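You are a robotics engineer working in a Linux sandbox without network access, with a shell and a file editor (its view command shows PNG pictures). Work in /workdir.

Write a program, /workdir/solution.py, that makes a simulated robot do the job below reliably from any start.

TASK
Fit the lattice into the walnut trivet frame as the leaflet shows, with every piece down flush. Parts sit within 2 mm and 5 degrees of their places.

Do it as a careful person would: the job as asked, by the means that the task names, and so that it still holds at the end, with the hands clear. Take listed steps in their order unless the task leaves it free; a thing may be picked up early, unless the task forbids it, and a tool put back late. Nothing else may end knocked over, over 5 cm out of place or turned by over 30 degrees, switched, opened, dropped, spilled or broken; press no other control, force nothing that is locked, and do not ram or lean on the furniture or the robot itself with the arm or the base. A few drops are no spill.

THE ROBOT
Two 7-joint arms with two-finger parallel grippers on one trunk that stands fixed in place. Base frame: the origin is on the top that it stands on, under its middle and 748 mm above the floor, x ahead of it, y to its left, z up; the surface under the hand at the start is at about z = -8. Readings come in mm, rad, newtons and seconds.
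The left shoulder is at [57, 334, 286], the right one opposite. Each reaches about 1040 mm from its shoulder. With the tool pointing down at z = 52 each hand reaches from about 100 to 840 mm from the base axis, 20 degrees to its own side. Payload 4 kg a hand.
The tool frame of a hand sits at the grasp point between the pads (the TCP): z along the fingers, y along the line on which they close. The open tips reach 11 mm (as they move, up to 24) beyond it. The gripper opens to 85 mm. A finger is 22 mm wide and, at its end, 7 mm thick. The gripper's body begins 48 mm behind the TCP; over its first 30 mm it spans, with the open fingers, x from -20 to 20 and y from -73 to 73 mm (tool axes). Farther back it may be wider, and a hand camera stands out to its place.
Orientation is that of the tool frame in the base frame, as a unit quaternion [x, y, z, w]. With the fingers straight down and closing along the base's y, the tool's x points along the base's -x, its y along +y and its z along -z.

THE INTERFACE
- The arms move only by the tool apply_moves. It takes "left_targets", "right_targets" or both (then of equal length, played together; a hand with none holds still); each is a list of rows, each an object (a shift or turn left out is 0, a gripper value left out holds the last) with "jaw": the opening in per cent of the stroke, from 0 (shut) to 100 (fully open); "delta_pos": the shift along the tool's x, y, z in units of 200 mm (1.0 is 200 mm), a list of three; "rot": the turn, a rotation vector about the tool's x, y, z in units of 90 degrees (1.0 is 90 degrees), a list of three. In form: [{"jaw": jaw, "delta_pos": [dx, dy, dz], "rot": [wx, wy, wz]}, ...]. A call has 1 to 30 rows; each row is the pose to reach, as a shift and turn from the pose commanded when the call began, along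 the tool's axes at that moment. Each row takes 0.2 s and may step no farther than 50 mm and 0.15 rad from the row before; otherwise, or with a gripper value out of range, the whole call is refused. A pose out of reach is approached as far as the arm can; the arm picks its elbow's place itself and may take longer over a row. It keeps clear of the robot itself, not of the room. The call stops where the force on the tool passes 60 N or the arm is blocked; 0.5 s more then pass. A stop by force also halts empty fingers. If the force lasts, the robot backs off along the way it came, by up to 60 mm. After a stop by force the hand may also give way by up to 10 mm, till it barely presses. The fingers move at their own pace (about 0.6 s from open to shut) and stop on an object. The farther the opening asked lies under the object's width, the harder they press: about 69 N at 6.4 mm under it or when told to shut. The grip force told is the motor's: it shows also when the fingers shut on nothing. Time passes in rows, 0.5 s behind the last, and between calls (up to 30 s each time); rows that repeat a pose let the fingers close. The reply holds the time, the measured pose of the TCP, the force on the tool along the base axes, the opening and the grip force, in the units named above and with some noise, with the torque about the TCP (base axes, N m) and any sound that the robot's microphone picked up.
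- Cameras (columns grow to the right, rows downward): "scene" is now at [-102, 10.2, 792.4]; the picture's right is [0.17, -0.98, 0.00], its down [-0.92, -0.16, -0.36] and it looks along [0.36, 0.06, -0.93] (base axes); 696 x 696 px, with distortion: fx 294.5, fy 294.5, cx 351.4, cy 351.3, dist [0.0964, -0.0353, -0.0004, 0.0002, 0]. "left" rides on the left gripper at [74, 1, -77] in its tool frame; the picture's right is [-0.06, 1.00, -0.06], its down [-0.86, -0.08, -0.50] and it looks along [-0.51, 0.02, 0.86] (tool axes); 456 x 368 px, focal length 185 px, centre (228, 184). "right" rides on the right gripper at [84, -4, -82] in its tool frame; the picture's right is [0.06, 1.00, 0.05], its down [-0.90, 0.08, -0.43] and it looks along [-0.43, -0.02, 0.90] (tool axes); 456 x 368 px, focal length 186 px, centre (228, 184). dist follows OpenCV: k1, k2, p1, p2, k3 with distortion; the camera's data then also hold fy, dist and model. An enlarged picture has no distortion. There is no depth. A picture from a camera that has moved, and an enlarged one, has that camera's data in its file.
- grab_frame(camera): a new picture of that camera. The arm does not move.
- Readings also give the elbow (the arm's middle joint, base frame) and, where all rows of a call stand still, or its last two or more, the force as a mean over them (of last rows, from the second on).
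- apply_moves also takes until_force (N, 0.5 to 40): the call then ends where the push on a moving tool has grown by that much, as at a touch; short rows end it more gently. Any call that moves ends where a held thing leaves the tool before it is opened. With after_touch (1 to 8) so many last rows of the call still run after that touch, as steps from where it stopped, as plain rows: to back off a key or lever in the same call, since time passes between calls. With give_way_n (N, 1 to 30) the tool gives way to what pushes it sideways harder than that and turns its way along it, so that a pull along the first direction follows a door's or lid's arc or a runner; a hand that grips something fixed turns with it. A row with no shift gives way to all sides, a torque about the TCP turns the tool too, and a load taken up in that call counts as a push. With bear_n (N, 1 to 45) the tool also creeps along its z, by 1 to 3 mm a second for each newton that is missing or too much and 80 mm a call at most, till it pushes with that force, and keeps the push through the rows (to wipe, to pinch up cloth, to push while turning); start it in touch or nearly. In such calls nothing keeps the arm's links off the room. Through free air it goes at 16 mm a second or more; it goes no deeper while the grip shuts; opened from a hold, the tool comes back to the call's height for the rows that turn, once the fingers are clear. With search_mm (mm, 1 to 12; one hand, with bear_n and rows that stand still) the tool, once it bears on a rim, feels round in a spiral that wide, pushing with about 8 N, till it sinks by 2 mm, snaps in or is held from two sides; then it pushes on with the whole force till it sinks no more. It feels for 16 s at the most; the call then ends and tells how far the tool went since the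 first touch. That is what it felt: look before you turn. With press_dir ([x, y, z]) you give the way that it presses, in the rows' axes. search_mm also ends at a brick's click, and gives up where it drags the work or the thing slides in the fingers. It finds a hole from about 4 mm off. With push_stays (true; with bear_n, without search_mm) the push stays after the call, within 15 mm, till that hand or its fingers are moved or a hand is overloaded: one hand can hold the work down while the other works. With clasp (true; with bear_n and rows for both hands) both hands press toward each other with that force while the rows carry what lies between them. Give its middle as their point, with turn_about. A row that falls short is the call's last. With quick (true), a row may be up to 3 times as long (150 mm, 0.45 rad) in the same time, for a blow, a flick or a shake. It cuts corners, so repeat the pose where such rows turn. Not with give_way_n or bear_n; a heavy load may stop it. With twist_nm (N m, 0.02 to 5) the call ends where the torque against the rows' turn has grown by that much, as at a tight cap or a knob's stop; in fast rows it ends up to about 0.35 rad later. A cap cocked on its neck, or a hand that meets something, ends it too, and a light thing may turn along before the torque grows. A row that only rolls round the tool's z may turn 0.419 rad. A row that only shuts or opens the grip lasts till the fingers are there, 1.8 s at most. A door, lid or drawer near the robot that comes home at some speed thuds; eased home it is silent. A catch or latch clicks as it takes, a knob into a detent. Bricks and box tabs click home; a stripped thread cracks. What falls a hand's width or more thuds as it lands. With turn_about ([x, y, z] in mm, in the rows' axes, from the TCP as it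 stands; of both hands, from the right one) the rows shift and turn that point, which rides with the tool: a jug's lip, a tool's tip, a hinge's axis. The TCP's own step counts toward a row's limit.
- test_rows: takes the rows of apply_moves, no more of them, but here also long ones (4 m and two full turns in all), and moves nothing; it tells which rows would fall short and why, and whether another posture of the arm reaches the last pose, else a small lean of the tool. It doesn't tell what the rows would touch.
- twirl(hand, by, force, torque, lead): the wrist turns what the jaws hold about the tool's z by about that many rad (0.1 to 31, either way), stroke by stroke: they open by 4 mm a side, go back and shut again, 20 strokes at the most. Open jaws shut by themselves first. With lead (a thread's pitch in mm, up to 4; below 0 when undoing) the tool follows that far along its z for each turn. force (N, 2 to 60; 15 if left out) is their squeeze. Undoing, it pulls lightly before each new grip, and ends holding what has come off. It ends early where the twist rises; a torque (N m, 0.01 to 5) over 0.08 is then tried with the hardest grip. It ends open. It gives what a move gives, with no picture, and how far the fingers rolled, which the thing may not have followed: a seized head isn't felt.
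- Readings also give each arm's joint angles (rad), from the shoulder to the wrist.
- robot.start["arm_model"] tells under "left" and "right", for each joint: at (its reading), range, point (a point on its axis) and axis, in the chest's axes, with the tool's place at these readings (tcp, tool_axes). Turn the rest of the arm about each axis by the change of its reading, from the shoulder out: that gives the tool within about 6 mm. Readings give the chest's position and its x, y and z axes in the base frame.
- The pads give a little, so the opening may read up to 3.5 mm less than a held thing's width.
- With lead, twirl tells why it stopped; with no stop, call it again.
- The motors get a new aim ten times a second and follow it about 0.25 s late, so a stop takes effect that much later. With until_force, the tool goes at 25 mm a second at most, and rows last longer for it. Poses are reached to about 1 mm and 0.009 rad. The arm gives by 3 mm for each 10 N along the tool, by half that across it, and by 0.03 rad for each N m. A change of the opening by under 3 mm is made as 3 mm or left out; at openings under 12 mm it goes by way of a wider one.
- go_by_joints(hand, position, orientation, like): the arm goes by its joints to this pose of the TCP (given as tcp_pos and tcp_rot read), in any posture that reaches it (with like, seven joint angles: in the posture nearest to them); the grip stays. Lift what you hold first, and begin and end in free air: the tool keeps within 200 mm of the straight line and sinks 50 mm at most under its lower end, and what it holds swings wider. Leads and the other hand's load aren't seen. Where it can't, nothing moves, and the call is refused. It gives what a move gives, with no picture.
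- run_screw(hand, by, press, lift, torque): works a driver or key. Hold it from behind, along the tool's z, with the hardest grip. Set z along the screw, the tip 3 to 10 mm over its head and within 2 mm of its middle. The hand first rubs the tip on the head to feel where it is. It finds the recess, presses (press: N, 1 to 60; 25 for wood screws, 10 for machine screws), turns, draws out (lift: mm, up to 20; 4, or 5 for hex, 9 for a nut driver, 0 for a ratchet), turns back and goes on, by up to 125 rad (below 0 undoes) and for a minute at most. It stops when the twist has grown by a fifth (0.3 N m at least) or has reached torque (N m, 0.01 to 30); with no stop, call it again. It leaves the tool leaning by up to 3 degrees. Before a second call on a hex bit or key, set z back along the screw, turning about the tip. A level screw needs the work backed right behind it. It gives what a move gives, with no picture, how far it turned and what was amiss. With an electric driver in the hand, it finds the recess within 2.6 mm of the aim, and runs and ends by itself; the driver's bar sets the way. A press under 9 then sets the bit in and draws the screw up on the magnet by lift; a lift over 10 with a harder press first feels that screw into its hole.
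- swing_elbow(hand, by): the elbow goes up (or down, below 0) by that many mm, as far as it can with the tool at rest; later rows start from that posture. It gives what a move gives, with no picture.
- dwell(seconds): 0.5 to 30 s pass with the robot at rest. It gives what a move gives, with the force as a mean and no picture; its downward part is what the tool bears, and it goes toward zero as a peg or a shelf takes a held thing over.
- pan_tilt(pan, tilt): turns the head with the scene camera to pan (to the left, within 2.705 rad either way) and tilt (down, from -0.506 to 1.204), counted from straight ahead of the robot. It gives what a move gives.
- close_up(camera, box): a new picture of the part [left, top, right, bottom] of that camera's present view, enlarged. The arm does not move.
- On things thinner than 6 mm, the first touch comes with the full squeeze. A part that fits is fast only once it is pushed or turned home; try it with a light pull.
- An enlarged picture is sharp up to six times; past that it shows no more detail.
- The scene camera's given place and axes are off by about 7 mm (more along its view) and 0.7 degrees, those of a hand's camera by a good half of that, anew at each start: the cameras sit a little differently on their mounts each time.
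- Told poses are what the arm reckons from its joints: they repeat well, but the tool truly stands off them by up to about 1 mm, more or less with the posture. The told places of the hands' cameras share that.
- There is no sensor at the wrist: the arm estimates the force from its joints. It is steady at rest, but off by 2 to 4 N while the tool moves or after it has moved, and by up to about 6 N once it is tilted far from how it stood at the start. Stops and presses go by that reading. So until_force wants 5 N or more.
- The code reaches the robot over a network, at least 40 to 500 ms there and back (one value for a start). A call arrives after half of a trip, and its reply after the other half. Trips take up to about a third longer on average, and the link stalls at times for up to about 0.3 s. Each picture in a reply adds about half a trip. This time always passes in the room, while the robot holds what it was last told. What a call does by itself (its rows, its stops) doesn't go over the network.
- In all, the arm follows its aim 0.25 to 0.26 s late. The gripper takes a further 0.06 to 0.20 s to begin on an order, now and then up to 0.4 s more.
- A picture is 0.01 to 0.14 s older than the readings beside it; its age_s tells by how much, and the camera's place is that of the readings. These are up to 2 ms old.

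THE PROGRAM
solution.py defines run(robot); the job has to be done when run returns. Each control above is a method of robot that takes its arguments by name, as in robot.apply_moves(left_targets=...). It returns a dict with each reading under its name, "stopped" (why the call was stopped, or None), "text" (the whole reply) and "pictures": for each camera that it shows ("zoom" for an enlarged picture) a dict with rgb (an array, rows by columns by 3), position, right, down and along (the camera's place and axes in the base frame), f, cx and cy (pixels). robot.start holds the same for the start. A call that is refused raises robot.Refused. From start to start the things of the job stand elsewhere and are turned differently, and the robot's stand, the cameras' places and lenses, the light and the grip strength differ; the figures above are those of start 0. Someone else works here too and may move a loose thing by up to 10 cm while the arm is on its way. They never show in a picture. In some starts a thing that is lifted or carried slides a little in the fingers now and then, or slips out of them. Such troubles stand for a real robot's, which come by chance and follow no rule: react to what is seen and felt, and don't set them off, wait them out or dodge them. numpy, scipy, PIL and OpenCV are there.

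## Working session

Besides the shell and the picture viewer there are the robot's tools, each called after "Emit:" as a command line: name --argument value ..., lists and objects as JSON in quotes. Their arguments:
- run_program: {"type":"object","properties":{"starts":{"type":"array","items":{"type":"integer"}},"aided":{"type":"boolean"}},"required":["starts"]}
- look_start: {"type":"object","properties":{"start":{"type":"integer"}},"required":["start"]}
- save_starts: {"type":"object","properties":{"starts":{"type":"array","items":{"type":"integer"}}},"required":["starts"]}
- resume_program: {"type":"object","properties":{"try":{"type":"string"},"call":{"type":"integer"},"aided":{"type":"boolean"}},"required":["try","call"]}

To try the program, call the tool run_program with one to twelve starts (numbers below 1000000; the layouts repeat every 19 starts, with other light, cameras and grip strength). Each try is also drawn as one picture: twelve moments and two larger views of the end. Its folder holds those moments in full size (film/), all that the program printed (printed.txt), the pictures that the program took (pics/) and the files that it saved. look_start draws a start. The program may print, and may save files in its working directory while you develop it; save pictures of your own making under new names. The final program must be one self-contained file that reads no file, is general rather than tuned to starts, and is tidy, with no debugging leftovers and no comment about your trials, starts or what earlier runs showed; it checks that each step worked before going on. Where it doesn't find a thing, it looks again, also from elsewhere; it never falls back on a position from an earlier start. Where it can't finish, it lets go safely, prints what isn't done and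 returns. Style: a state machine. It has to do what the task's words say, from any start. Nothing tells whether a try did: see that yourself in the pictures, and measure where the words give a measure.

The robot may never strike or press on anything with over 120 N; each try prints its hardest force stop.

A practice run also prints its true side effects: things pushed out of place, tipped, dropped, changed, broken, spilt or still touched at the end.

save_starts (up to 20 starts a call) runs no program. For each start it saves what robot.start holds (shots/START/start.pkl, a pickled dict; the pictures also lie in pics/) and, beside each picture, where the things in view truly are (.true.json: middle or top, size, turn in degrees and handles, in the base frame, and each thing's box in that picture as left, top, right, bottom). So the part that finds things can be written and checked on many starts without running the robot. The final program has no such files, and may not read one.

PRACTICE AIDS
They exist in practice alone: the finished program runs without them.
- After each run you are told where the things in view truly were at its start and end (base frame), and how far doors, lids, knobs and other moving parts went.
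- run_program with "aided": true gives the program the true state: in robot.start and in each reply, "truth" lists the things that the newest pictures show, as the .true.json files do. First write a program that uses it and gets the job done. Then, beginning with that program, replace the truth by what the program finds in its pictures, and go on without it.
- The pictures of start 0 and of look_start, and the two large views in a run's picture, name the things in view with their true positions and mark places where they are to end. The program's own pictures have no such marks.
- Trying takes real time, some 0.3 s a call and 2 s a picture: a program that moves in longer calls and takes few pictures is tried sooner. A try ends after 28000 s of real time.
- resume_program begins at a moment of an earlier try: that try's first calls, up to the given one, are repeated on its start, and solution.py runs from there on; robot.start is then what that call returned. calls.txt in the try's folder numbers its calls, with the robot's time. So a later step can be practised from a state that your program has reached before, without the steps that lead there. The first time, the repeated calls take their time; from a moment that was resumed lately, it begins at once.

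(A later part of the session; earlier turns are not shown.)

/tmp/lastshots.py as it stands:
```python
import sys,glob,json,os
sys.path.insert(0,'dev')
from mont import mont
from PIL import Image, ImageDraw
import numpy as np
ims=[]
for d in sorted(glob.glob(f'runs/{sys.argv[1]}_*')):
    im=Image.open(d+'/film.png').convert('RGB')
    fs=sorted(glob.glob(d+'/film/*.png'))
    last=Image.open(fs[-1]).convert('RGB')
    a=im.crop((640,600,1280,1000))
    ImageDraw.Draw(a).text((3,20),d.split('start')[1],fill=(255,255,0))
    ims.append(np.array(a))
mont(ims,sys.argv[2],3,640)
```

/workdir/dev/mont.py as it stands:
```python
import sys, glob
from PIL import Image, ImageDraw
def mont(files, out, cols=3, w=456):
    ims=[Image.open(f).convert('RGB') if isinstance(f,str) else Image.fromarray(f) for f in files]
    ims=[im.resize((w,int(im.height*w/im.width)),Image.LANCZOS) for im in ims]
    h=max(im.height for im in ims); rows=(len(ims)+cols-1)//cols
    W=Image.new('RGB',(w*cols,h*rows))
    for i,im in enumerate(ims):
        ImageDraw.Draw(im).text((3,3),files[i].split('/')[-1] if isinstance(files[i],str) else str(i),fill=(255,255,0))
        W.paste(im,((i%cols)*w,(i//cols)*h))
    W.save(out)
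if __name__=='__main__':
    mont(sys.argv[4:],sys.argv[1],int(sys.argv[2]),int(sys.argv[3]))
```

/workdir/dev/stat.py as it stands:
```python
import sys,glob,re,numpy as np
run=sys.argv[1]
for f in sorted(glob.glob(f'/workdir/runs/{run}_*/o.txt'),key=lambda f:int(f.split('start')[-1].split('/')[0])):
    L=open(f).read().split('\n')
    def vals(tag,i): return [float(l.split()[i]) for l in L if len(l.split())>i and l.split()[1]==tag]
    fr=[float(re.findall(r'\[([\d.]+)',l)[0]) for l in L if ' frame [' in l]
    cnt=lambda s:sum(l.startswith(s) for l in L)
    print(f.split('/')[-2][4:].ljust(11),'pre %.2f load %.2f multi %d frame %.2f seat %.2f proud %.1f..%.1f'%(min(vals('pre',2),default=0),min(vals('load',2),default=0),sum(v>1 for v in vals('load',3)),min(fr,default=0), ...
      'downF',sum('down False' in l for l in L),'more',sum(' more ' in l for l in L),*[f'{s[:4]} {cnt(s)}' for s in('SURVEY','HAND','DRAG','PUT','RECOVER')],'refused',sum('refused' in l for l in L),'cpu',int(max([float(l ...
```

Emit:
run_program --starts '[60010,60029,60018,60037,60001,60020,60008,60009,60000,50016,30017,30009]' --aided false

```text
start 60010: the program ran to its end; ended at 812 s after 846 calls; force stops 0; side effects: none; picture: runs/036_start60010/film.png
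truly, at the start (base frame, mm): long lattice strip middle [199.0, 254.0, 2.0], turned 130.0 degrees; long lattice strip middle [228.0, 164.0, 2.0], turned 176.0 degrees; long lattice strip middle [342.0, -198.0, 10.0], turned 85.0 degrees; long lattice strip middle [388.0, -202.0, 10.0], turned 85.0 degrees; cherry corner brace middle [427.0, -198.0, -4.0], turned 92.0 degrees; cherry corner brace middle [293.0, -367.0, 2.0], turned 140.0 degrees; cherry corner brace middle [502.0, -96.0, -4.0], turned 104.0 degrees; cherry corner brace middle [154.0, -230.0, 2.0], turned -93.0 degrees; red notched brace middle [496.0, -198.0, 2.0], turned 161.0 degrees; red notched brace middle [343.0, 350.0, 10.0], turned -93.0 degrees; walnut trivet frame middle [369.0, 18.0, 15.0], turned -95.0 degrees; brace holder middle [392.0, 299.0, 0.0], turned 87.0 degrees; trivet leaflet middle [676.0, -27.0, 126.0], turned -95.0 degrees; strip holder middle [318.0, -197.0, 0.0], turned -95.0 degrees
truly, at the end (base frame, mm): 
The far lower strip is in.
The near lower strip is in.
The left upper strip is in.
The right upper strip is in.
The lower red brace is in.
The upper red brace is in.
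The far left corner brace is in.
The far right corner brace is in.
The near left corner brace is in.
INSERT: the part slipped out of the fingers
The near right corner brace is in.
Done: every piece is in and down flush.

start 60029: the program ran to its end; ended at 751 s after 776 calls; force stops 0; side effects: none; picture: runs/036_start60029/film.png
truly, at the start (base frame, mm): long lattice strip middle [199.0, 254.0, 2.0], turned 130.0 degrees; long lattice strip middle [228.0, 164.0, 2.0], turned 176.0 degrees; long lattice strip middle [342.0, -198.0, 10.0], turned 85.0 degrees; long lattice strip middle [388.0, -202.0, 10.0], turned 85.0 degrees; cherry corner brace middle [430.0, -196.0, -4.0], turned 89.0 degrees; cherry corner brace middle [293.0, -367.0, 2.0], turned 140.0 degrees; cherry corner brace middle [497.0, -98.0, -4.0], turned 99.0 degrees; cherry corner brace middle [154.0, -230.0, 2.0], turned -93.0 degrees; red notched brace middle [496.0, -198.0, 2.0], turned 161.0 degrees; red notched brace middle [343.0, 350.0, 10.0], turned -93.0 degrees; walnut trivet frame middle [369.0, 18.0, 15.0], turned -95.0 degrees; trivet leaflet middle [676.0, -27.0, 126.0], turned -95.0 degrees; brace holder middle [392.0, 299.0, 0.0], turned 87.0 degrees; strip holder middle [318.0, -197.0, 0.0], turned -95.0 degrees
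truly, at the end (base frame, mm): 
The far lower strip is in.
The near lower strip is in.
The left upper strip is in.
The right upper strip is in.
The lower red brace is in.
The upper red brace is in.
The far left corner brace is in.
The far right corner brace is in.
The near left corner brace is in.
HAND_OVER: the hands have no place to meet
HAND_OVER: the hands have no place to meet
The near right corner brace is in.
Done: every piece is in and down flush.

start 60018: the program ran to its end; ended at 686 s after 722 calls; force stops 0; side effects: none; picture: runs/036_start60018/film.png
truly, at the start (base frame, mm): long lattice strip middle [112.0, 250.0, 15.0], turned -168.0 degrees; long lattice strip middle [555.0, 352.0, 9.0], turned -87.0 degrees; long lattice strip middle [275.0, 322.0, 18.0], turned 110.0 degrees; long lattice strip middle [324.0, 340.0, 18.0], turned 110.0 degrees; cherry corner brace middle [489.0, -133.0, 9.0], turned 157.0 degrees; cherry corner brace middle [296.0, -341.0, 2.0], turned -82.0 degrees; cherry corner brace middle [257.0, -108.0, 21.0], turned 79.0 degrees; cherry corner brace middle [449.0, -327.0, 18.0], turned 95.0 degrees; red notched brace middle [399.0, -437.0, 9.0], turned 35.0 degrees; red notched brace middle [346.0, -264.0, 18.0], turned 6.0 degrees; walnut trivet frame middle [375.0, 20.0, 24.0], turned -84.0 degrees; trivet leaflet middle [648.0, 5.0, 136.0], turned -83.0 degrees; brace holder middle [386.0, -264.0, 7.0], turned -85.0 degrees; strip holder middle [251.0, 313.0, 7.0], turned -70.0 degrees
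truly, at the end (base frame, mm): long lattice strip middle [343.0, 16.0, 26.0], turned 96.0 degrees; long lattice strip middle [408.0, 23.0, 26.0], turned -84.0 degrees; long lattice strip middle [372.0, 52.0, 26.0], turned 6.0 degrees; long lattice strip middle [379.0, -12.0, 26.0], turned 6.0 degrees; cherry corner brace middle [433.0, 91.0, 26.0], turned -39.0 degrees; cherry corner brace middle [318.0, -51.0, 26.0], turned -39.0 degrees; cherry corner brace middle [447.0, -38.0, 26.0], turned 51.0 degrees; cherry corner brace middle [304.0, 77.0, 26.0], turned 52.0 degrees; red notched brace middle [376.0, 20.0, 26.0], turned 141.0 degrees; red notched brace middle [375.0, 20.0, 26.0], turned 51.0 degrees
The far lower strip is in.
The near lower strip is in.
The left upper strip is in.
The right upper strip is in.
The lower red brace is in.
The upper red brace is in.
The far left corner brace is in.
The far right corner brace is in.
The near left corner brace is in.
The near right corner brace is in.
Done: every piece is in and down flush.

start 60037: the program ran to its end; ended at 716 s after 736 calls; force stops 0; side effects: none; picture: runs/036_start60037/film.png
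truly, at the start (base frame, mm): long lattice strip middle [112.0, 250.0, 15.0], turned -168.0 degrees; long lattice strip middle [555.0, 352.0, 9.0], turned -87.0 degrees; long lattice strip middle [275.0, 322.0, 18.0], turned 110.0 degrees; long lattice strip middle [324.0, 340.0, 18.0], turned 110.0 degrees; cherry corner brace middle [489.0, -133.0, 9.0], turned 157.0 degrees; cherry corner brace middle [295.0, -341.0, 2.0], turned -83.0 degrees; cherry corner brace middle [257.0, -108.0, 21.0], turned 79.0 degrees; cherry corner brace middle [449.0, -327.0, 18.0], turned 95.0 degrees; red notched brace middle [399.0, -437.0, 9.0], turned 35.0 degrees; red notched brace middle [346.0, -264.0, 18.0], turned 6.0 degrees; brace holder middle [386.0, -264.0, 7.0], turned -85.0 degrees; walnut trivet frame middle [375.0, 20.0, 24.0], turned -84.0 degrees; trivet leaflet middle [648.0, 5.0, 136.0], turned -83.0 degrees; strip holder middle [251.0, 313.0, 7.0], turned -70.0 degrees
truly, at the end (base frame, mm): 
The far lower strip is in.
The near lower strip is in.
The left upper strip is in.
The right upper strip is in.
The lower red brace is in.
The upper red brace is in.
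The far left corner brace is in.
The far right corner brace is in.
The near left corner brace is in.
The near right corner brace is in.
Done: every piece is in and down flush.

start 60001: the program ran to its end; ended at 806 s after 772 calls; force stops 0; side effects: none; picture: runs/036_start60001/film.png
truly, at the start (base frame, mm): long lattice strip middle [115.0, 109.0, 1.0], turned 24.0 degrees; long lattice strip middle [319.0, 335.0, 9.0], turned 84.0 degrees; long lattice strip middle [361.0, 260.0, 9.0], turned 85.0 degrees; long lattice strip middle [411.0, 256.0, 9.0], turned 85.0 degrees; cherry corner brace middle [123.0, -225.0, 1.0], turned 106.0 degrees; cherry corner brace middle [339.0, -435.0, 1.0], turned -26.0 degrees; cherry corner brace middle [231.0, -405.0, -6.0], turned -85.0 degrees; cherry corner brace middle [429.0, -200.0, -6.0], turned -51.0 degrees; red notched brace middle [352.0, -143.0, -6.0], turned 8.0 degrees; red notched brace middle [373.0, -322.0, 9.0], turned 91.0 degrees; trivet leaflet middle [601.0, -85.0, 121.0], turned -78.0 degrees; walnut trivet frame middle [334.0, 5.0, 15.0], turned -89.0 degrees; strip holder middle [337.0, 263.0, -1.0], turned -95.0 degrees; brace holder middle [318.0, -271.0, -1.0], turned -89.0 degrees
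truly, at the end (base frame, mm): long lattice strip middle [366.0, 6.0, 17.0], turned -89.0 degrees; long lattice strip middle [304.0, 5.0, 17.0], turned 91.0 degrees; long lattice strip middle [335.0, 36.0, 17.0], turned 1.0 degrees; long lattice strip middle [335.0, -25.0, 17.0], turned 1.0 degrees; cherry corner brace middle [398.0, -56.0, 17.0], turned -134.0 degrees; cherry corner brace middle [396.0, 68.0, 17.0], turned -44.0 degrees; cherry corner brace middle [274.0, -57.0, 17.0], turned 136.0 degrees; cherry corner brace middle [272.0, 66.0, 17.0], turned -134.0 degrees; red notched brace middle [335.0, 5.0, 17.0], turned 45.0 degrees; red notched brace middle [335.0, 5.0, 17.0], turned -44.0 degrees
The far lower strip is in.
The near lower strip is in.
The left upper strip is in.
The right upper strip is in.
The lower red brace is in.
The upper red brace is in.
The far left corner brace is in.
The far right corner brace is in.
The near left corner brace is in.
The near right corner brace is in.
Done: every piece is in and down flush.

start 60020: the program ran to its end; ended at 890 s after 839 calls; force stops 0; side effects: none; picture: runs/036_start60020/film.png
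truly, at the start (base frame, mm): long lattice strip middle [115.0, 109.0, 1.0], turned 24.0 degrees; long lattice strip middle [319.0, 335.0, 9.0], turned 84.0 degrees; long lattice strip middle [361.0, 260.0, 9.0], turned 85.0 degrees; long lattice strip middle [411.0, 256.0, 9.0], turned 85.0 degrees; cherry corner brace middle [123.0, -225.0, 1.0], turned 106.0 degrees; cherry corner brace middle [339.0, -435.0, 1.0], turned -26.0 degrees; cherry corner brace middle [229.0, -404.0, -6.0], turned -84.0 degrees; cherry corner brace middle [429.0, -200.0, -6.0], turned -51.0 degrees; red notched brace middle [356.0, -141.0, -6.0], turned 7.0 degrees; red notched brace middle [373.0, -322.0, 9.0], turned 91.0 degrees; trivet leaflet middle [601.0, -85.0, 121.0], turned -78.0 degrees; walnut trivet frame middle [334.0, 5.0, 15.0], turned -89.0 degrees; brace holder middle [318.0, -271.0, -1.0], turned -89.0 degrees; strip holder middle [337.0, 263.0, -1.0], turned -95.0 degrees
truly, at the end (base frame, mm): 
The far lower strip is in.
The near lower strip is in.
The left upper strip is in.
The right upper strip is in.
The lower red brace is in.
The upper red brace is in.
The far left corner brace is in.
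The far right corner brace is in.
The near left corner brace is in.
The near right corner brace is in.
Done: every piece is in and down flush.

start 60008: the program ran to its end; ended at 850 s after 812 calls; force stops 0; side effects: none; picture: runs/036_start60008/film.png
truly, at the start (base frame, mm): 
truly, at the end (base frame, mm): 
The far lower strip is in.
The near lower strip is in.
The left upper strip is in.
The right upper strip is in.
The lower red brace is in.
The upper red brace is in.
The far left corner brace is in.
The far right corner brace is in.
The near left corner brace is in.
The near right corner brace is in.
Done: every piece is in and down flush.

start 60009: the program ran to its end; ended at 1012 s after 645 calls; force stops 0; side effects: none; picture: runs/036_start60009/film.png
truly, at the start (base frame, mm): long lattice strip middle [-1.0, 515.0, 3.0], turned -65.0 degrees; long lattice strip middle [401.0, 628.0, -4.0], turned 91.0 degrees; long lattice strip middle [300.0, 558.0, 12.0], turned 95.0 degrees; long lattice strip middle [352.0, 563.0, 12.0], turned 95.0 degrees; cherry corner brace middle [146.0, 43.0, 3.0], turned 128.0 degrees; cherry corner brace middle [501.0, -161.0, 3.0], turned -105.0 degrees; cherry corner brace middle [186.0, -45.0, 3.0], turned 67.0 degrees; cherry corner brace middle [63.0, -128.0, 3.0], turned 47.0 degrees; red notched brace middle [427.0, -105.0, 3.0], turned 97.0 degrees; red notched brace middle [357.0, -65.0, 12.0], turned 98.0 degrees; trivet leaflet middle [563.0, 304.0, 120.0], turned -90.0 degrees; brace holder middle [292.0, -19.0, 1.0], turned -82.0 degrees; strip holder middle [274.0, 556.0, 1.0], turned -85.0 degrees; walnut trivet frame middle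 [286.0, 243.0, 18.0], turned -85.0 degrees
truly, at the end (base frame, mm): long lattice strip middle [318.0, 246.0, 21.0], turned 95.0 degrees; long lattice strip middle [253.0, 241.0, 21.0], turned 94.0 degrees; long lattice strip middle [283.0, 276.0, 21.0], turned 5.0 degrees; long lattice strip middle [288.0, 211.0, 21.0], turned 5.0 degrees; cherry corner brace middle [215.0, 303.0, 21.0], turned 50.0 degrees; cherry corner brace middle [345.0, 314.0, 21.0], turned -40.0 degrees; cherry corner brace middle [356.0, 183.0, 21.0], turned 50.0 degrees; cherry corner brace middle [225.0, 173.0, 21.0], turned 140.0 degrees; red notched brace middle [285.0, 243.0, 21.0], turned 139.0 degrees; red notched brace middle [285.0, 243.0, 21.0], turned 50.0 degrees; strip holder middle [274.0, 556.0, 1.0], turned -85.0 degrees; trivet leaflet middle [563.0, 304.0, 120.0], turned -90.0 degrees
The far lower strip is in.
The near lower strip is in.
The left upper strip is in.
The right upper strip is in.
The lower red brace is in.
The upper red brace is in.
The far left corner brace is in.
The far right corner brace is in.
The near left corner brace is in.
The near right corner brace is in.
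Done: every piece is in and down flush.

start 60000: the program ran to its end; ended at 925 s after 687 calls; force stops 0; side effects: none; picture: runs/036_start60000/film.png
truly, at the start (base frame, mm): long lattice strip middle [272.0, -200.0, 13.0], turned -29.0 degrees; long lattice strip middle [233.0, -106.0, 15.0], turned -178.0 degrees; long lattice strip middle [231.0, -57.0, 15.0], turned -178.0 degrees; long lattice strip middle [229.0, -8.0, 15.0], turned -178.0 degrees; cherry corner brace middle [634.0, 171.0, 0.0], turned 88.0 degrees; cherry corner brace middle [636.0, 30.0, 6.0], turned -93.0 degrees; cherry corner brace middle [630.0, -154.0, 6.0], turned -175.0 degrees; cherry corner brace middle [667.0, 213.0, 6.0], turned -109.0 degrees; red notched brace middle [748.0, 197.0, 6.0], turned 98.0 degrees; red notched brace middle [825.0, 105.0, 15.0], turned -170.0 degrees; trivet leaflet middle [463.0, 366.0, 127.0], turned 0.0 degrees; walnut trivet frame middle [494.0, 66.0, 21.0], turned 4.0 degrees; strip holder middle [232.0, -82.0, 5.0], turned 2.0 degrees
truly, at the end (base frame, mm): 
The far lower strip is in.
The near lower strip is in.
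The left upper strip is in.
The right upper strip is in.
The lower red brace is in.
The upper red brace is in.
The far left corner brace is in.
The far right corner brace is in.
The near left corner brace is in.
The near right corner brace is in.
Done: every piece is in and down flush.

start 50016: the program ran to its end; ended at 680 s after 730 calls; force stops 0; side effects: none; picture: runs/036_start50016/film.png
truly, at the start (base frame, mm): long lattice strip middle [199.0, 254.0, 2.0], turned 130.0 degrees; long lattice strip middle [228.0, 164.0, 2.0], turned 176.0 degrees; long lattice strip middle [342.0, -198.0, 10.0], turned 85.0 degrees; long lattice strip middle [388.0, -202.0, 10.0], turned 85.0 degrees; cherry corner brace middle [432.0, -197.0, -4.0], turned 103.0 degrees; cherry corner brace middle [293.0, -367.0, 2.0], turned 140.0 degrees; cherry corner brace middle [499.0, -98.0, -4.0], turned 101.0 degrees; cherry corner brace middle [154.0, -230.0, 2.0], turned -93.0 degrees; red notched brace middle [496.0, -198.0, 2.0], turned 161.0 degrees; red notched brace middle [343.0, 350.0, 10.0], turned -93.0 degrees; walnut trivet frame middle [369.0, 18.0, 15.0], turned -95.0 degrees; trivet leaflet middle [676.0, -27.0, 126.0], turned -95.0 degrees; strip holder middle [318.0, -197.0, 0.0], turned -95.0 degrees; brace holder middle [392.0, 299.0, 0.0], turned 87.0 degrees
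truly, at the end (base frame, mm): long lattice strip middle [341.0, 20.0, 18.0], turned 85.0 degrees; long lattice strip middle [398.0, 16.0, 18.0], turned 85.0 degrees; long lattice strip middle [367.0, -11.0, 18.0], turned 175.0 degrees; long lattice strip middle [372.0, 47.0, 18.0], turned 175.0 degrees; cherry corner brace middle [307.0, -35.0, 18.0], turned -50.0 degrees; cherry corner brace middle [422.0, -45.0, 18.0], turned -140.0 degrees; cherry corner brace middle [316.0, 80.0, 18.0], turned 40.0 degrees; cherry corner brace middle [432.0, 70.0, 18.0], turned 131.0 degrees; red notched brace middle [370.0, 18.0, 18.0], turned 130.0 degrees; red notched brace middle [370.0, 18.0, 18.0], turned -139.0 degrees
The far lower strip is in.
The near lower strip is in.
The left upper strip is in.
The right upper strip is in.
The lower red brace is in.
PICK: the part slipped out of the fingers
The upper red brace is in.
The far left corner brace is in.
The far right corner brace is in.
The near left corner brace is in.
The near right corner brace is in.
Done: every piece is in and down flush.

start 30017: the program ran to its end; ended at 716 s after 765 calls; force stops 0; side effects: none; picture: runs/036_start30017/film.png
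truly, at the start (base frame, mm): long lattice strip middle [112.0, 250.0, 15.0], turned -168.0 degrees; long lattice strip middle [555.0, 352.0, 9.0], turned -87.0 degrees; long lattice strip middle [275.0, 322.0, 18.0], turned 110.0 degrees; long lattice strip middle [324.0, 340.0, 18.0], turned 110.0 degrees; cherry corner brace middle [489.0, -133.0, 9.0], turned 157.0 degrees; cherry corner brace middle [298.0, -342.0, 2.0], turned -85.0 degrees; cherry corner brace middle [257.0, -108.0, 21.0], turned 79.0 degrees; cherry corner brace middle [449.0, -327.0, 18.0], turned 95.0 degrees; red notched brace middle [399.0, -437.0, 9.0], turned 35.0 degrees; red notched brace middle [346.0, -264.0, 18.0], turned 6.0 degrees; brace holder middle [386.0, -264.0, 7.0], turned -85.0 degrees; trivet leaflet middle [648.0, 5.0, 136.0], turned -83.0 degrees; walnut trivet frame middle [375.0, 20.0, 24.0], turned -84.0 degrees; strip holder middle [251.0, 313.0, 7.0], turned -70.0 degrees
truly, at the end (base frame, mm): long lattice strip middle [344.0, 16.0, 26.0], turned 96.0 degrees; long lattice strip middle [408.0, 23.0, 26.0], turned -84.0 degrees; long lattice strip middle [373.0, 52.0, 26.0], turned -174.0 degrees; long lattice strip middle [379.0, -13.0, 26.0], turned -174.0 degrees; cherry corner brace middle [434.0, 91.0, 26.0], turned -39.0 degrees; cherry corner brace middle [318.0, -52.0, 26.0], turned 141.0 degrees; cherry corner brace middle [447.0, -38.0, 26.0], turned 51.0 degrees; cherry corner brace middle [304.0, 77.0, 26.0], turned 51.0 degrees; red notched brace middle [376.0, 20.0, 26.0], turned 141.0 degrees; red notched brace middle [376.0, 20.0, 26.0], turned 51.0 degrees; strip holder middle [251.0, 313.0, 7.0], turned -70.0 degrees
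The far lower strip is in.
The near lower strip is in.
The left upper strip is in.
The right upper strip is in.
The lower red brace is in.
The upper red brace is in.
The far left corner brace is in.
The far right corner brace is in.
The near left corner brace is in.
The near right corner brace is in.
Done: every piece is in and down flush.

start 30009: the program ran to its end; ended at 770 s after 738 calls; force stops 0; side effects: none; picture: runs/036_start30009/film.png
truly, at the start (base frame, mm): long lattice strip middle [199.0, 254.0, 2.0], turned 130.0 degrees; long lattice strip middle [228.0, 164.0, 2.0], turned 176.0 degrees; long lattice strip middle [342.0, -198.0, 10.0], turned 85.0 degrees; long lattice strip middle [388.0, -202.0, 10.0], turned 85.0 degrees; cherry corner brace middle [422.0, -199.0, -4.0], turned 88.0 degrees; cherry corner brace middle [293.0, -367.0, 2.0], turned 140.0 degrees; cherry corner brace middle [499.0, -98.0, -4.0], turned 101.0 degrees; cherry corner brace middle [154.0, -230.0, 2.0], turned -93.0 degrees; red notched brace middle [496.0, -198.0, 2.0], turned 161.0 degrees; red notched brace middle [343.0, 350.0, 10.0], turned -93.0 degrees; walnut trivet frame middle [369.0, 18.0, 15.0], turned -95.0 degrees; strip holder middle [318.0, -197.0, 0.0], turned -95.0 degrees; trivet leaflet middle [676.0, -27.0, 126.0], turned -95.0 degrees; brace holder middle [392.0, 299.0, 0.0], turned 87.0 degrees
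truly, at the end (base frame, mm): long lattice strip middle [341.0, 21.0, 18.0], turned 85.0 degrees; long lattice strip middle [399.0, 16.0, 18.0], turned 85.0 degrees; long lattice strip middle [367.0, -11.0, 18.0], turned 175.0 degrees; long lattice strip middle [372.0, 47.0, 18.0], turned 175.0 degrees; cherry corner brace middle [307.0, -34.0, 18.0], turned -50.0 degrees; cherry corner brace middle [432.0, 72.0, 18.0], turned 130.0 degrees; cherry corner brace middle [317.0, 81.0, 18.0], turned 40.0 degrees; cherry corner brace middle [423.0, -45.0, 18.0], turned -140.0 degrees; red notched brace middle [370.0, 19.0, 18.0], turned 130.0 degrees; red notched brace middle [370.0, 19.0, 18.0], turned 40.0 degrees; brace holder middle [392.0, 299.0, 0.0], turned 87.0 degrees
The far lower strip is in.
The near lower strip is in.
The left upper strip is in.
The right upper strip is in.
The lower red brace is in.
The upper red brace is in.
The far left corner brace is in.
The far right corner brace is in.
The near left corner brace is in.
The near right corner brace is in.
Done: every piece is in and down flush.
```

```bash
cd /workdir && python3 dev/stat.py 036 && python3 /tmp/lastshots.py 036 /tmp/end036.png; tail -60 runs/036_start60029/o.txt | cut -c1-220
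```

```text
start30009  pre 0.82 load 0.72 multi 1 frame 0.68 seat 0.75 proud -0.3..0.4 downF 0 more 0 SURV 3 HAND 2 DRAG 1 PUT 0 RECO 0 refused 1 cpu 13
start30017  pre 0.78 load 0.77 multi 0 frame 0.71 seat 0.70 proud -0.8..0.2 downF 0 more 1 SURV 3 HAND 1 DRAG 1 PUT 0 RECO 0 refused 0 cpu 23
start50016  pre 0.75 load 0.72 multi 2 frame 0.68 seat 0.77 proud -0.5..0.2 downF 0 more 0 SURV 3 HAND 2 DRAG 0 PUT 0 RECO 1 refused 0 cpu 18
start60000  pre 0.84 load 0.75 multi 0 frame 0.67 seat 0.80 proud -0.8..0.2 downF 0 more 0 SURV 3 HAND 1 DRAG 1 PUT 0 RECO 0 refused 1 cpu 27
start60001  pre 0.75 load 0.73 multi 0 frame 0.65 seat 0.76 proud -0.4..0.6 downF 1 more 0 SURV 3 HAND 4 DRAG 1 PUT 0 RECO 0 refused 1 cpu 7
start60008  pre 0.74 load 0.76 multi 0 frame 0.71 seat 0.70 proud -0.5..0.2 downF 0 more 0 SURV 3 HAND 4 DRAG 1 PUT 0 RECO 0 refused 0 cpu 23
start60009  pre 0.83 load 0.71 multi 1 frame 0.66 seat 0.70 proud -0.1..0.1 downF 0 more 0 SURV 2 HAND 1 DRAG 0 PUT 0 RECO 0 refused 1 cpu 20
start60010  pre 0.81 load 0.73 multi 0 frame 0.70 seat 0.78 proud -0.6..0.1 downF 0 more 0 SURV 4 HAND 3 DRAG 1 PUT 0 RECO 1 refused 0 cpu 20
start60018  pre 0.83 load 0.71 multi 2 frame 0.71 seat 0.66 proud -0.6..0.2 downF 0 more 0 SURV 3 HAND 1 DRAG 1 PUT 0 RECO 0 refused 0 cpu 16
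start60020  pre 0.77 load 0.73 multi 1 frame 0.68 seat 0.78 proud -0.4..0.2 downF 0 more 2 SURV 3 HAND 4 DRAG 1 PUT 0 RECO 0 refused 2 cpu 70
start60029  pre 0.81 load 0.71 multi 3 frame 0.69 seat 0.67 proud -0.2..0.3 downF 0 more 0 SURV 3 HAND 4 DRAG 1 PUT 0 RECO 2 refused 1 cpu 9
start60037  pre 0.82 load 0.69 multi 1 frame 0.64 seat 0.80 proud -0.2..0.1 downF 0 more 1 SURV 3 HAND 1 DRAG 1 PUT 0 RECO 0 refused 0 cpu 23
  096 load 0.76 1 0.00 <0.1 -0.2 0.0|-0.0 0.4 -0.1> F [ 0. -2. -1.] w 17.6
  097 both [ 0.1 -1.4 -1.2] F [-1. -1.  1.] w 5.6
INSPECT t=565
  098 load 0.75 1 0.00 <-0.4 0.1 -0.2|-0.2 -0.2 -0.1> F [-1. -1.  1.] w 5.6
INSERT t=565
  099 frame [0.74 0.74 0.75] <-0.1 0.1 0.1|0.0 -0.0 -0.0> F [ 0. -2. -2.] w 5.6
  100 load 0.76 1 0.00 <0.8 -0.1 0.4|0.4 -0.3 -0.0> F [ 0. -2. -2.] w 5.6
  101 down True <-1.6 0.0 -5.8|0.0 0.0 0.0> <-1.5 0.1 -5.7|0.1 -0.0 0.1> F [ 0. -1. -1.] w 5.6
PRESS t=578
  102 press <-0.3 0.6 -0.3|0.2 -0.1 -0.1> F [-0. -2.  2.] w 12.7
  103 press <0.6 0.4 -0.1|0.2 0.1 -0.3> F [-3. -3. 10.] w 13.3
  104 frame [0.72 0.75] <-0.3 0.1 0.1|0.1 0.0 -0.0> F [-0. -0. -0.] w 12.7
  105 seated 0.85 -0.20 <-0.2 0.3 0.0|-0.1 0.0 0.4> F [-0. -0. -0.] w 12.7
CHOOSE t=592
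DRAG t=592
  106 drag [32.52 12.94  0.  ] <0.0 0.3 -0.2|-0.1 -0.0 -0.3> F [-1. -1.  1.] w 12.7
  107 dragged <32.3 13.5 -0.0|-0.1 -0.1 0.2> F [-0. -2.  5.] w 12.7
SURVEY t=607
  108 survey [0.84 0.81 0.79] 1 F [-0. -2. -1.] w 85.2
  parts c[ 462 -183   -4]
  cpu 8
CHOOSE t=613
  -> near right corner brace right [ 462. -183.   -4.] cost 4.8 off 25 lean 0 w 18 open 32
PICK t=613
  110 pre 0.85 <0.3 0.1 0.3|-0.1 0.0 -0.1> F [-1. -0. -1.] w 32.4
  111 at <0.1 0.1 1.2|0.0 0.1 0.0> F [-2. -2.  4.] w 32.4
INSPECT t=647
  112 load 0.73 102 0.00 <28.3 29.6 -0.3|0.5 0.6 -86.2> F [-2. -0. -3.] w 17.6
HAND_OVER t=647
  !! Setback('the hands have no place to meet') 
RECOVER t=647
INSPECT t=653
  113 load 0.72 6 0.00 <-1.2 -3.0 0.2|-0.1 -0.5 8.2> F [-0. -2. -0.] w 17.6
HAND_OVER t=653
  !! Setback('the hands have no place to meet') 
RECOVER t=653
INSPECT t=656
  114 load 0.71 110 0.00 <22.1 -31.5 -0.3|-1.0 0.6 82.7> F [-1. -2. -0.] w 17.6
HAND_OVER t=656
  115 meet <451.5 -107.3 89.8|131.1 -11.1 -20.4> <-6.2 -0.0 -24.8|23.5 0.0 178.5> <28.9 16.8 1.1|90.2 -4.5 -2.8> F [-1. -2. -0.] w 17.6
  116 load 0.82 1 0.00 <0.8 -2.4 0.1|0.0 -0.6 -4.7> F [-1. -2. -1.] w 17.6
  117 both [ 0.6 -1.9 -0.9] F [-2. -2.  1.] w 5.6
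INSPECT t=688
  118 load 0.80 1 0.00 <0.3 0.0 0.6|0.1 -0.5 -0.4> F [-0. -2.  1.] w 5.6
INSERT t=688
  119 frame [0.75 0.76 0.72] <-0.4 0.3 -0.1|0.0 0.0 -0.0> F [0. 0. 1.] w 5.6
  120 load 0.76 1 0.00 <-0.2 0.4 -0.6|0.2 0.2 0.0> F [0. 0. 1.] w 5.6
  121 down True <-0.1 -0.0 -0.5|0.0 0.0 0.0> <0.4 -0.1 -1.1|-0.2 -0.1 -0.3> F [0. 0. 2.] w 5.6
PRESS t=707
  122 press <0.0 0.5 -0.3|0.2 -0.2 -0.1> F [ 2. -0.  1.] w 12.7
  123 press <0.2 0.7 -0.1|-0.3 0.1 -0.0> F [-0. -2.  2.] w 12.7
  124 frame [0.87 0.77] <-0.2 0.1 0.5|0.0 -0.0 -0.0> F [-0. -1.  0.] w 12.7
  125 seated 0.86 -0.20 <-0.5 0.1 0.1|0.0 0.0 -0.2> F [-0. -1.  0.] w 12.7
CHOOSE t=723
SURVEY t=723
  126 survey [0.83 0.82 0.79] 0 F [ 0. -2. -1.] w 84.8
  parts 
  cpu 9
CHOOSE t=730
FINISH t=730
```

```bash
cd /workdir && cat src/60_job.py
```

```text
# ---------------------------------------------------------------- the job

class Setback(Exception):
    """A step that didn't work."""


def require(condition, trouble):
    if not condition:
        raise Setback(trouble)


State = enum.Enum("State", "FIND_FRAME STAND_BACK CALIBRATE SURVEY CHOOSE DRAG PICK INSPECT HAND_OVER INSERT "
                           "PRESS PUT_DOWN RECOVER FINISH DONE")

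STEPS_PER_SEAT = 90
SETBACKS_PER_HOLD = 3
SETBACKS_PER_SPOT = 5
MOST_SEARCHES = 4
MOST_BUMPS = 5
SLIDES = sorted({*itertools.product((0, 4, -4, 9, -9), (0, 4), (0, 5, -5, 10, -10)),
                 *itertools.product((0, 4, -4), (0,), range(-60, 61, 5))}, key=np.linalg.norm)
WIGGLES = ((0, 0), (1, 0), (-1, 0), (0, 1), (0, -1), (1, -1), (1, 1), (-1, 1), (-1, -1), (-2, 0), (2, 0))


class Job:
    """The state machine. Each state is the method of its name, which returns the next state."""

    def __init__(self, robot):
        self.rig, self.troubles = Rig(robot), (Setback, robot.Refused, cv2.error, ValueError, LookupError)
        self.arms = list(self.rig.arms.values())
        self.scene = self.planner = self.way = self.shift = None
        self.failed_picks, self.failed_handovers, self.jammed, self.in_the_way, self.bumps = [], [], [], [], []
        self.setbacks_with_load, self.searches, self.surveyed = 0, 0, False

    def run(self):
        state, steps, most_fitted = State.FIND_FRAME, 0, 0
        while state is not State.DONE:
            try:
                state = getattr(self, state.name.lower())()
            except self.troubles as trouble:
                print(f"{state.name}: {trouble}")
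                state = State.RECOVER
            fitted = len(self.scene.fitted) if self.scene else 0
            steps, most_fitted = 0 if fitted > most_fitted else steps + 1, max(fitted, most_fitted)
            hopeless = steps >= STEPS_PER_SEAT or len(self.bumps) >= MOST_BUMPS or self.searches > MOST_SEARCHES
            if hopeless and state is not State.DONE:
                state = State.FINISH

    # ------------------------------------------------------------ shared steps

    @property
    def seat(self):
        return next((seat for seat in self.scene.seats if not seat.part), None)

    def seat_for(self, part):
        """The next seat, if the part is to go straight there."""
        clear = all(stray is part or stray not in self.scene.loose for stray in self.in_the_way)
        return self.seat if clear and part.kind == self.seat.kind else None

    def plan_fetch(self, parts):
        """Settles the way to get one of the parts, and gives the state that does it; None if there is no way."""
        ways = [self.planner.pickup(arm, part, self.seat_for(part), self.failed_picks)
                for arm in self.arms for part in parts]
        self.way = min(filter(None, ways), default=NO_WAY, key=lambda way: (
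            way.cost + 0.4 * (way.arm is not self.arm) + 3 * count_at(self.scene.unconfirmed, way.part)))
        if not self.way or len(self.failed_picks) >= 4:
            for part in parts:
                way, self.shift = self.planner.drag(part, self.seat_for(part))
                if way:
                    self.way, self.failed_picks = way, []
                    return State.DRAG
        return State.PICK if self.way else None

    def travel(self, arm, q):
        barred = []
        while len(barred) < 4 and len(self.bumps) < MOST_BUMPS \
                and (route := self.planner.route(arm, q, barred + self.bumps)):
            if all(self.swing(arm, via, barred) for via in route):
                return
        raise Setback(f"the {arm.hand} arm has no clear way")

    def swing(self, arm, q, barred):
        """One leg of a route. If it fails the arm goes back and the leg is barred, for good if it met something."""
        start, there = arm.q, arm.swing_to(q)
        self.check_load(arm)
        if not there:
            moved = np.abs(arm.q - start).max() > 0.02
            (self.bumps if moved and self.rig.reading["stopped"] else barred).append((start, q))
            if moved:
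                arm.swing_to(start)
        return there

    def park(self, arm):
        if np.abs(arm.q - arm.rest).max() > 0.3 or gap(arm.tool, arm.kinematics.forward(arm.rest)[0][0])[0] > 10:
            self.travel(arm, arm.rest)
        if not arm.load and arm.opening < FULL_OPENING - 5:
            arm.set_jaws(FULL_OPENING)

    def set_out(self, way):
        """Takes the other arm clear and brings the way's arm to where its approach begins."""
        self.park(way.arm.other)
        self.arm = way.arm
        self.arm.set_jaws(way.opening)
        self.travel(self.arm, way.q)

    def views_from(self, arm, q, points, grain):
        """A view of the points from the posture, if there is a posture and a way to it."""
        if q is None or not self.planner.route(arm, q):
            return []
        self.travel(arm, q)
        return [arm.look(points, grain)]

    def close_views(self, arm, points):
        return [arm.look(points, 0.25), self.rig.look(points, 0.5), arm.other.look(points, 0.5)]

    def measure_frame(self, views, others):
        """Fits the frame to the first view, and the other views to the frame."""
        fit = Fit(self.scene.frame, views, spread((3, 3, 1.5), (0.3, 0.3, 1)), [*others, *self.scene.fitted],
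                  [FIXED] + [spread(1.5, 0.1)] * (len(views) - 1)).align(3).refine(1.5, 1.0, 0.6)
        self.note("frame", fit, np.array(fit.supports()), inv(self.scene.frame.pose) @ fit.body.pose)
        require(fit.support() > 0.45, "the frame isn't seen where it was")
        return fit

    def measure_load(self, views, view_doubt):
        """Finds how the part lies in the fingers, in which it may have slid and turned."""
        arm, part = self.arm, self.arm.held()
        squeezed = np.abs(arm.load.pose[1, :3]) > 0.7
        doubt = spread(np.where(squeezed, 0.7, 3), np.where(squeezed, 4, 1.0))
        tips = arm.tool @ pose((tip_reach(arm.opening) - 4) * EZ)
        fits = []
        for x, z, swing in SLIDES:
            start = tips @ pose((x, 0, z), rot(swing / part.shape.half[0] * EY)) @ inv(tips) @ part.pose
            fit = Fit(part.at(start), views, doubt, view_doubt=[FIXED] + [view_doubt] * (len(views) - 1))
            fits.append((end_support(fit.refine(3, 2, 1.2, 0.8, 0.5)), fit))
            if fits[-1][0] > 0.72:
                break
        support, fit = max(fits, key=lambda item: item[0])
        self.note("load", fit, support, len(fits), notch_evidence(fit), inv(part.pose) @ fit.body.pose)
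        require(support > 0.5, "the part isn't seen in the fingers")
        require(notch_evidence(fit) > -4, "the part's notches are on its other side")
        arm.take(fit.body, arm.grip)

    @staticmethod
    def check_load(arm):
        require(not arm.load or arm.grips(arm.grip.width), "the part slipped out of the fingers")

    def close_on(self, way, part):
        """Shuts the fingers; tells whether they hold the part, and opens them again if not."""
        arm = way.arm
        arm.set_jaws(0)
        if not arm.grips(way.hold.width):
            arm.set_jaws(max(way.opening, arm.opening + 6))
            return False
        off_centre = apply(inv(arm.tool), part.centre)[1] * arm.tool[:3, 1]
        arm.take(part.at(pose(-off_centre) @ part.pose), way.hold)
        self.arm = arm
        return True

    @staticmethod
    def let_go(arm, play, distance):
        """Opens the fingers a little and draws them off the part."""
        away = pose(distance * arm.held().pose[:3, :3] @ arm.grip.outward)
        arm.set_jaws(max(arm.grip.width + play, RELEASE_OPENING))
        arm.load = None
        arm.move(away @ arm.aim, step=12)

    # ------------------------------------------------------------ states

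    def find_frame(self):
        """Lifts the hands out of the head's view and looks round for the frame, the table and the leaflet."""
        self.searches += 1
        for arm in self.arms:
            arm.move(raised(arm.aim, max(440 - arm.aim[2, 3], 0)))
        for pan, tilt in ((0.0, 1.1), (0.3, 0.95), (-0.3, 0.95), (0.0, 1.2)):
            self.rig.turn_head(pan, tilt)
            view = self.rig.look(SURROUNDINGS, 1.1)
            if (found := find_frame(view)) and (fit := fit_jig(*found, [view])).support() > 0.45:
                self.scene = Scene(Kit(found[1] * fit.scale), fit.body.pose, fit.views)
                self.planner = Planner(self.rig, self.scene)
                self.note("first", fit, fit.support(), self.scene.table.pose, self.scene.table.half, self.scene.leaflet.pose)
                return State.STAND_BACK
        print("The frame can't be found.")
        return State.FINISH

    def stand_back(self):
        """Gives each arm a place to wait that suits this room."""
        for arm in self.arms:
            lookout = self.planner.lookout(arm)
            arm.rest = arm.q if lookout is None else lookout
            self.note("rest", None, arm.rest, arm.kinematics.forward(arm.rest)[0][0])
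        for arm in sorted(self.arms, key=lambda arm: not self.planner.route(arm, arm.rest)):
            self.park(arm)
        return State.CALIBRATE

    def calibrate(self):
        """Views of the frame from several sides tell its size and place, and how the cameras sit on their mounts."""
        jig, views = self.scene.jig, []
        for arm in self.arms:
            out = jig.centre - arm.kinematics.points[0]
            for yaw, tilt in ((-1.3, 0.0), (1.3, -0.4), (1.3, 0.5)):
                facing = tool_down(jig.centre, np.arctan2(out[1], out[0]) + np.pi + SIDE[arm.hand] * yaw)
                tools = np.array([facing @ turn(share * tilt * EY) @ pose((-30, 0, -distance))
                                  for distance in (150, 200, 260) for share in (1, 0.5)])
                q = self.planner.clear_posture(arm, tools, np.arange(len(tools)))
                views += self.views_from(arm, q, jig.corners(15), 0.4)
            self.park(arm)
        views = [eye.look(jig.corners(30), 0.6) for eye in (self.rig, *self.arms)] + views
        frame_pose, scale = jig.pose, self.scene.kit.scale
        for count in (3, len(views), len(views)):
            fit = fit_jig(frame_pose, scale, views[:count])
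            frame_pose, scale = fit.body.pose, scale * fit.scale
            views = [replace(view, pose=view.pose @ fit.mount(view.camera)) for view in views]
        self.note("cal", fit, np.array(fit.supports()), scale, frame_pose)
        require(min(map(fit.support, self.rig.cameras)) > 0.55, "the cameras don't agree on the frame")
        for view in views[:3]:
            self.rig.cameras[view.camera].correction = inv(view.told) @ view.pose
        self.scene.set_frame(Kit(scale), frame_pose)
        self.rig.calibrated = True
        return State.SURVEY

    def survey(self):
        """Looks over the whole table, and from further places if parts are missing."""
        scene = self.scene
        for arm in (self.arm, self.arm.other):
            self.park(arm)
        whole = scene.table.spots((-1.05, 0, 1.05), (-1.05, 0, 1.05))
        views = [eye.look(whole, 0.65) for eye in (self.rig, *self.arms)]
        fit = Fit(scene.jig, views, FIXED, scene.fitted, spread(0.7, 0.08)).refine(2, 1, 0.7)
        if fit.support() < 0.4:
            return State.FIND_FRAME
        views = fit.views
        scene.find_fixtures(views)
        complete = scene.take_stock(views)
        self.note("survey", fit, np.array(fit.supports()), len(scene.loose))
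        spots = [scene.jig.centre, 170 * EX, *sorted(scene.table.spots((-0.62, 0, 0.62), 0.5), key=np.linalg.norm)]
        for pair in np.reshape(spots, (-1, 2, 3)):
            if not complete:
                for spot in pair:
                    arm = self.rig.arms["left" if spot[1] > 0 else "right"]
                    q = self.planner.viewpoint(arm, spot + 400 * EZ, spot)
                    views = views + self.views_from(arm, q, spot + block(320, 320, (0,)), 0.6)
                    self.park(arm)
                complete = scene.take_stock(views)
                self.note("more", None, len(scene.loose))
        self.surveyed = True
        return State.CHOOSE

    def choose(self):
        """Picks the part to handle next: first what lies in the way of the lattice, then one for the next seat."""
        scene, seat = self.scene, self.seat
        if seat is None:
            return State.FINISH if self.surveyed else State.SURVEY
        for part in scene.loose:
            if seat.has_entered(scene.frame.pose, part) and not count_at(self.jammed, part):
                self.jammed.append(part.pose)
                scene.loose.remove(part)
                return State.PRESS
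        self.in_the_way = scene.strays()
        if state := self.plan_fetch(self.in_the_way):
            return state
        self.in_the_way, matching = [], [part for part in scene.loose if part.kind == seat.kind]
        if state := self.plan_fetch(matching):
            return state
        if not self.surveyed:
            return State.SURVEY
        print(f"No part for the {seat.name} can be {'reached' if matching else 'found'}.")
        return State.FINISH

    def drag(self):
        """Draws a part out from where the fingers can't get round it."""
        arm, tool, self.surveyed = self.way.arm, self.way.target, False
        self.set_out(self.way)
        arm.move(raised(tool, 6), until_force=6)
        arm.move(raised(tool, -4), step=1.2, until_force=6)
        self.note("drag", None, self.shift, inv(tool) @ arm.tool)
        require(abs(arm.tool[2, 3] - tool[2, 3]) < 3, "the finger didn't come down on the part")
        arm.move(pose(self.shift) @ arm.aim, step=4, bear_n=5)
        self.note("dragged", None, inv(tool) @ arm.tool)
        arm.move(raised(arm.aim, HOVER), step=12)
        return State.SURVEY

    def pick(self):
        """Looks at the part from just above it, then takes it."""
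        way, self.surveyed = self.way, False
        arm, hold, part = way.arm, way.hold, way.part
        self.failed_picks.append((arm.hand, way.target @ hold.tool))
        self.set_out(way)
        fit = self.scene.refit(part, [arm.look(part.corners(15), 0.3), self.rig.look(part.corners(15), 0.5)])
        self.note("pre", fit, end_support(fit), inv(part.pose) @ fit.body.pose)
        if end_support(fit) < 0.45:
            self.scene.unconfirmed.append(part.pose)
            raise Setback("the part isn't where it was")
        if gap(part.pose, fit.body.pose)[1] > 20:
            part.pose = fit.body.pose
            return State.CHOOSE
        target = fit.body.pose @ inv(part.pose) @ way.target
        require(arm.move(target @ hold.backed_off(32), step=20), "the hand didn't get over the part")
        if arm.move(target @ hold.backed_off(4 * hold.to_ground), until_force=7) and hold.to_ground:
            arm.move(target @ hold.backed_off(-3), step=1.2, until_force=6)
        self.note("at", None, inv(target @ hold.tool) @ arm.tool)
        require(gap(arm.tool, target @ hold.backed_off(-1))[0] < 3.8, "the fingers met something on the way down")
        require(self.close_on(way, part.at(target)), "the fingers didn't close on the part")
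        self.scene.loose.remove(part)
        self.setbacks_with_load, self.failed_handovers = 0, []
        arm.move(raised(arm.aim, HOVER), step=15)
        self.check_load(arm)
        return State.INSPECT

    def inspect(self):
        """Looks at the part in the fingers, and decides whether this hold will do."""
        arm = self.arm
        self.measure_load(self.close_views(arm, arm.held().corners(22)), spread(1, 0.08))
        if not self.seat_for(arm.load):
            return State.PUT_DOWN
        self.way = self.planner.seatings(arm, [arm.grip], self.seat)[0]
        return State.INSERT if self.way else State.HAND_OVER

    def hand_over(self):
        """Passes the part to the other hand, which takes it the way it has to go in."""
        giver, taker = self.arm, self.arm.other
        ways = self.planner.handover(giver, self.seat, self.failed_handovers)
        require(ways, "the hands have no place to meet")
        give, take = ways
        self.failed_handovers.append(take.hold)
        self.note("meet", None, give.target, take.hold.tool, giver.grip.tool)
        self.travel(giver, give.q)
        taker.set_jaws(take.opening)
        self.travel(taker, take.q)
        self.check_load(giver)
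        self.measure_load(self.close_views(taker, giver.held().corners(22)), spread(1, 0.08))
        part = giver.held()
        if not (taker.move(part.pose @ take.hold.backed_off(40), step=20)
                and taker.move(part.pose @ take.hold.tool, until_force=7) and self.close_on(take, part)):
            taker.move(part.pose @ take.hold.backed_off(HOVER), step=15)
            self.park(taker)
            raise Setback("the other hand didn't get hold of the part")
        self.note("both", None, giver.read("ft_force"))
        self.let_go(giver, 10, HOVER)
        self.park(giver)
        self.check_load(taker)
        return State.INSPECT

    def insert(self):
        """Measures the part against the frame just above its seat, and lowers it in."""
        arm, scene, height = self.arm, self.scene, self.scene.kit.height
        self.park(arm.other)
        self.travel(arm, self.way.q)
        arm.move(raised(self.way.target @ arm.grip.tool, height + 16), step=20)
        self.check_load(arm)
        views = self.close_views(arm, np.concatenate([scene.frame.corners(8), arm.held().corners(15)]))
        fit = self.measure_frame(views, [arm.held()])
        self.measure_load(fit.views, spread(0.2, 0.01))
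        tool = self.seat.nearest(fit.body.pose, self.way.target) @ arm.grip.tool
        lifts = np.arange(0.0, height - 3)
        rooms = self.planner.hand_room(np.array([raised(tool, lift) for lift in lifts]), RELEASE_OPENING,
                                       [fit.body, *scene.fitted])
        goal = raised(tool, lifts[rooms < 1.2].max(initial=-0.5) + 1)
        require(arm.move(raised(tool, height + 4), step=8), "the hand didn't get over the seat")
        for x, y in WIGGLES:
            aside = pose(1.3 * self.way.target[:3, :2] @ (x, y))
            if x or y:
                arm.move(aside @ raised(tool, arm.tool[2, 3] - tool[2, 3] + 2), step=2)
            there = arm.move(aside @ goal, step=2, until_force=8)
            self.note("down", None, there, inv(tool) @ goal, inv(tool) @ arm.tool)
            self.check_load(arm)
            if there or arm.tool[2, 3] - tool[2, 3] < 0.35 * height:
                break
        else:
            raise Setback("the part doesn't go into its seat")
        self.let_go(arm, 0, 34)
        return State.PRESS

    def press(self):
        """Feels the rim's height with a finger tip, presses the part down to it and looks that it is in place."""
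        scene, seat, kit, self.surveyed = self.scene, self.seat, self.scene.kit, False
        part = Body(kit.parts[seat.kind], scene.frame.pose @ seat.pose, seat.kind)
        tops = apply(part.pose, kit.press_spots[seat.kind]) + kit.height / 2 * EZ
        rims = sorted(apply(scene.frame.pose, kit.rim_spots), key=lambda spot: np.linalg.norm(spot - tops[0]))
        for rim, arm in itertools.product(rims, (self.arm, self.arm.other)):
            if way := self.planner.fingertip(arm, [rim, *tops], part):
                break
        require(way, "no hand can press the part")
        self.set_out(way)
        heights = []
        for tool in (pose(point - rim) @ way.target for point in (rim, *tops)):
            arm.move(raised(tool, 20))
            for force in (12, 30):
                arm.move(raised(tool, -2 - force / 3), step=2, until_force=force)
                if not heights or arm.tool[2, 3] - heights[0] < 0.7:
                    break
            heights.append(arm.tool[2, 3])
            self.note("press", None, inv(tool) @ arm.tool)
            arm.move(raised(tool, 20 if len(heights) <= len(tops) else HOVER))
        proud = max(heights[1:]) - heights[0]
        corners = scene.frame.corners(8)
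        frame = self.measure_frame([arm.look(corners, 0.35), self.rig.look(corners, 0.6)], [part])
        part = part.at(frame.body.pose @ seat.pose)
        fit = Fit(part, frame.views, spread((2, 2, 0.5), (0.5, 1, 3)), [frame.body, *scene.fitted], FIXED)
        distance, angle = gap(part.pose, fit.refine(2, 1, 0.6).body.pose)
        self.note("seated", fit, fit.support(), proud, inv(part.pose) @ fit.body.pose)
        require(fit.support() > 0.5 and distance < 1.8 and angle < 4, f"the {seat.name} isn't seen in its place")
        require(abs(proud) < 1.5, f"the {seat.name} is {proud:.1f} mm off the rim's height")
        print(f"The {seat.name} is in.")
        seat.part, self.failed_picks, self.jammed = part, [], []
        return State.CHOOSE

    def put_down(self):
        """Sets the part on a clear spot of the table or, failing that, on what is below it."""
        arm = self.arm
        if self.setbacks_with_load < SETBACKS_PER_SPOT:
            self.park(arm.other)
            if way := self.planner.free_spot(arm):
                self.travel(arm, way.q)
        lowest = arm.held().corners()[:, 2].min()
        arm.move(raised(arm.aim, self.scene.table_z - 3 - lowest), step=3, until_force=6)
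        self.let_go(arm, 8, HOVER)
        return State.SURVEY

    def recover(self):
        """Takes a fresh reading, gets the hands up off the work, then goes on from what they hold."""
        if not self.rig.calibrated:
            return State.FIND_FRAME
        self.rig.call("dwell", seconds=0.5)
        for arm in self.arms:
            if arm.load and not arm.grips(arm.grip.width):
                arm.load = None
                arm.set_jaws(max(arm.opening + 6, RELEASE_OPENING))
            clear = self.planner.way_up(arm, self.scene.frame.centre[2] + 70)
            if gap(clear, arm.aim)[0] > 3:
                arm.move(clear, step=12)
        if not self.arm.load:
            return State.SURVEY
        self.setbacks_with_load += 1
        return State.INSPECT if self.setbacks_with_load < SETBACKS_PER_HOLD else State.PUT_DOWN

    def finish(self):
        """Lets go, takes the hands clear and tells what isn't done."""
        if self.scene is None:
            print("Not done: nothing is fitted.")
            return State.DONE
        for _ in range(SETBACKS_PER_SPOT + 2):
            try:
                if self.arm.load:
                    self.put_down()
                for arm in (self.arm, self.arm.other):
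                    self.park(arm)
                break
            except self.troubles as trouble:
                print(f"FINISH: {trouble}")
                self.setbacks_with_load += 1
        missing = [seat.name for seat in self.scene.seats if not seat.part]
        print("Not done: " + ", ".join(missing) + "." if missing else "Done: every piece is in and down flush.")
        return State.DONE


def run(robot):
    Job(robot).run()
```

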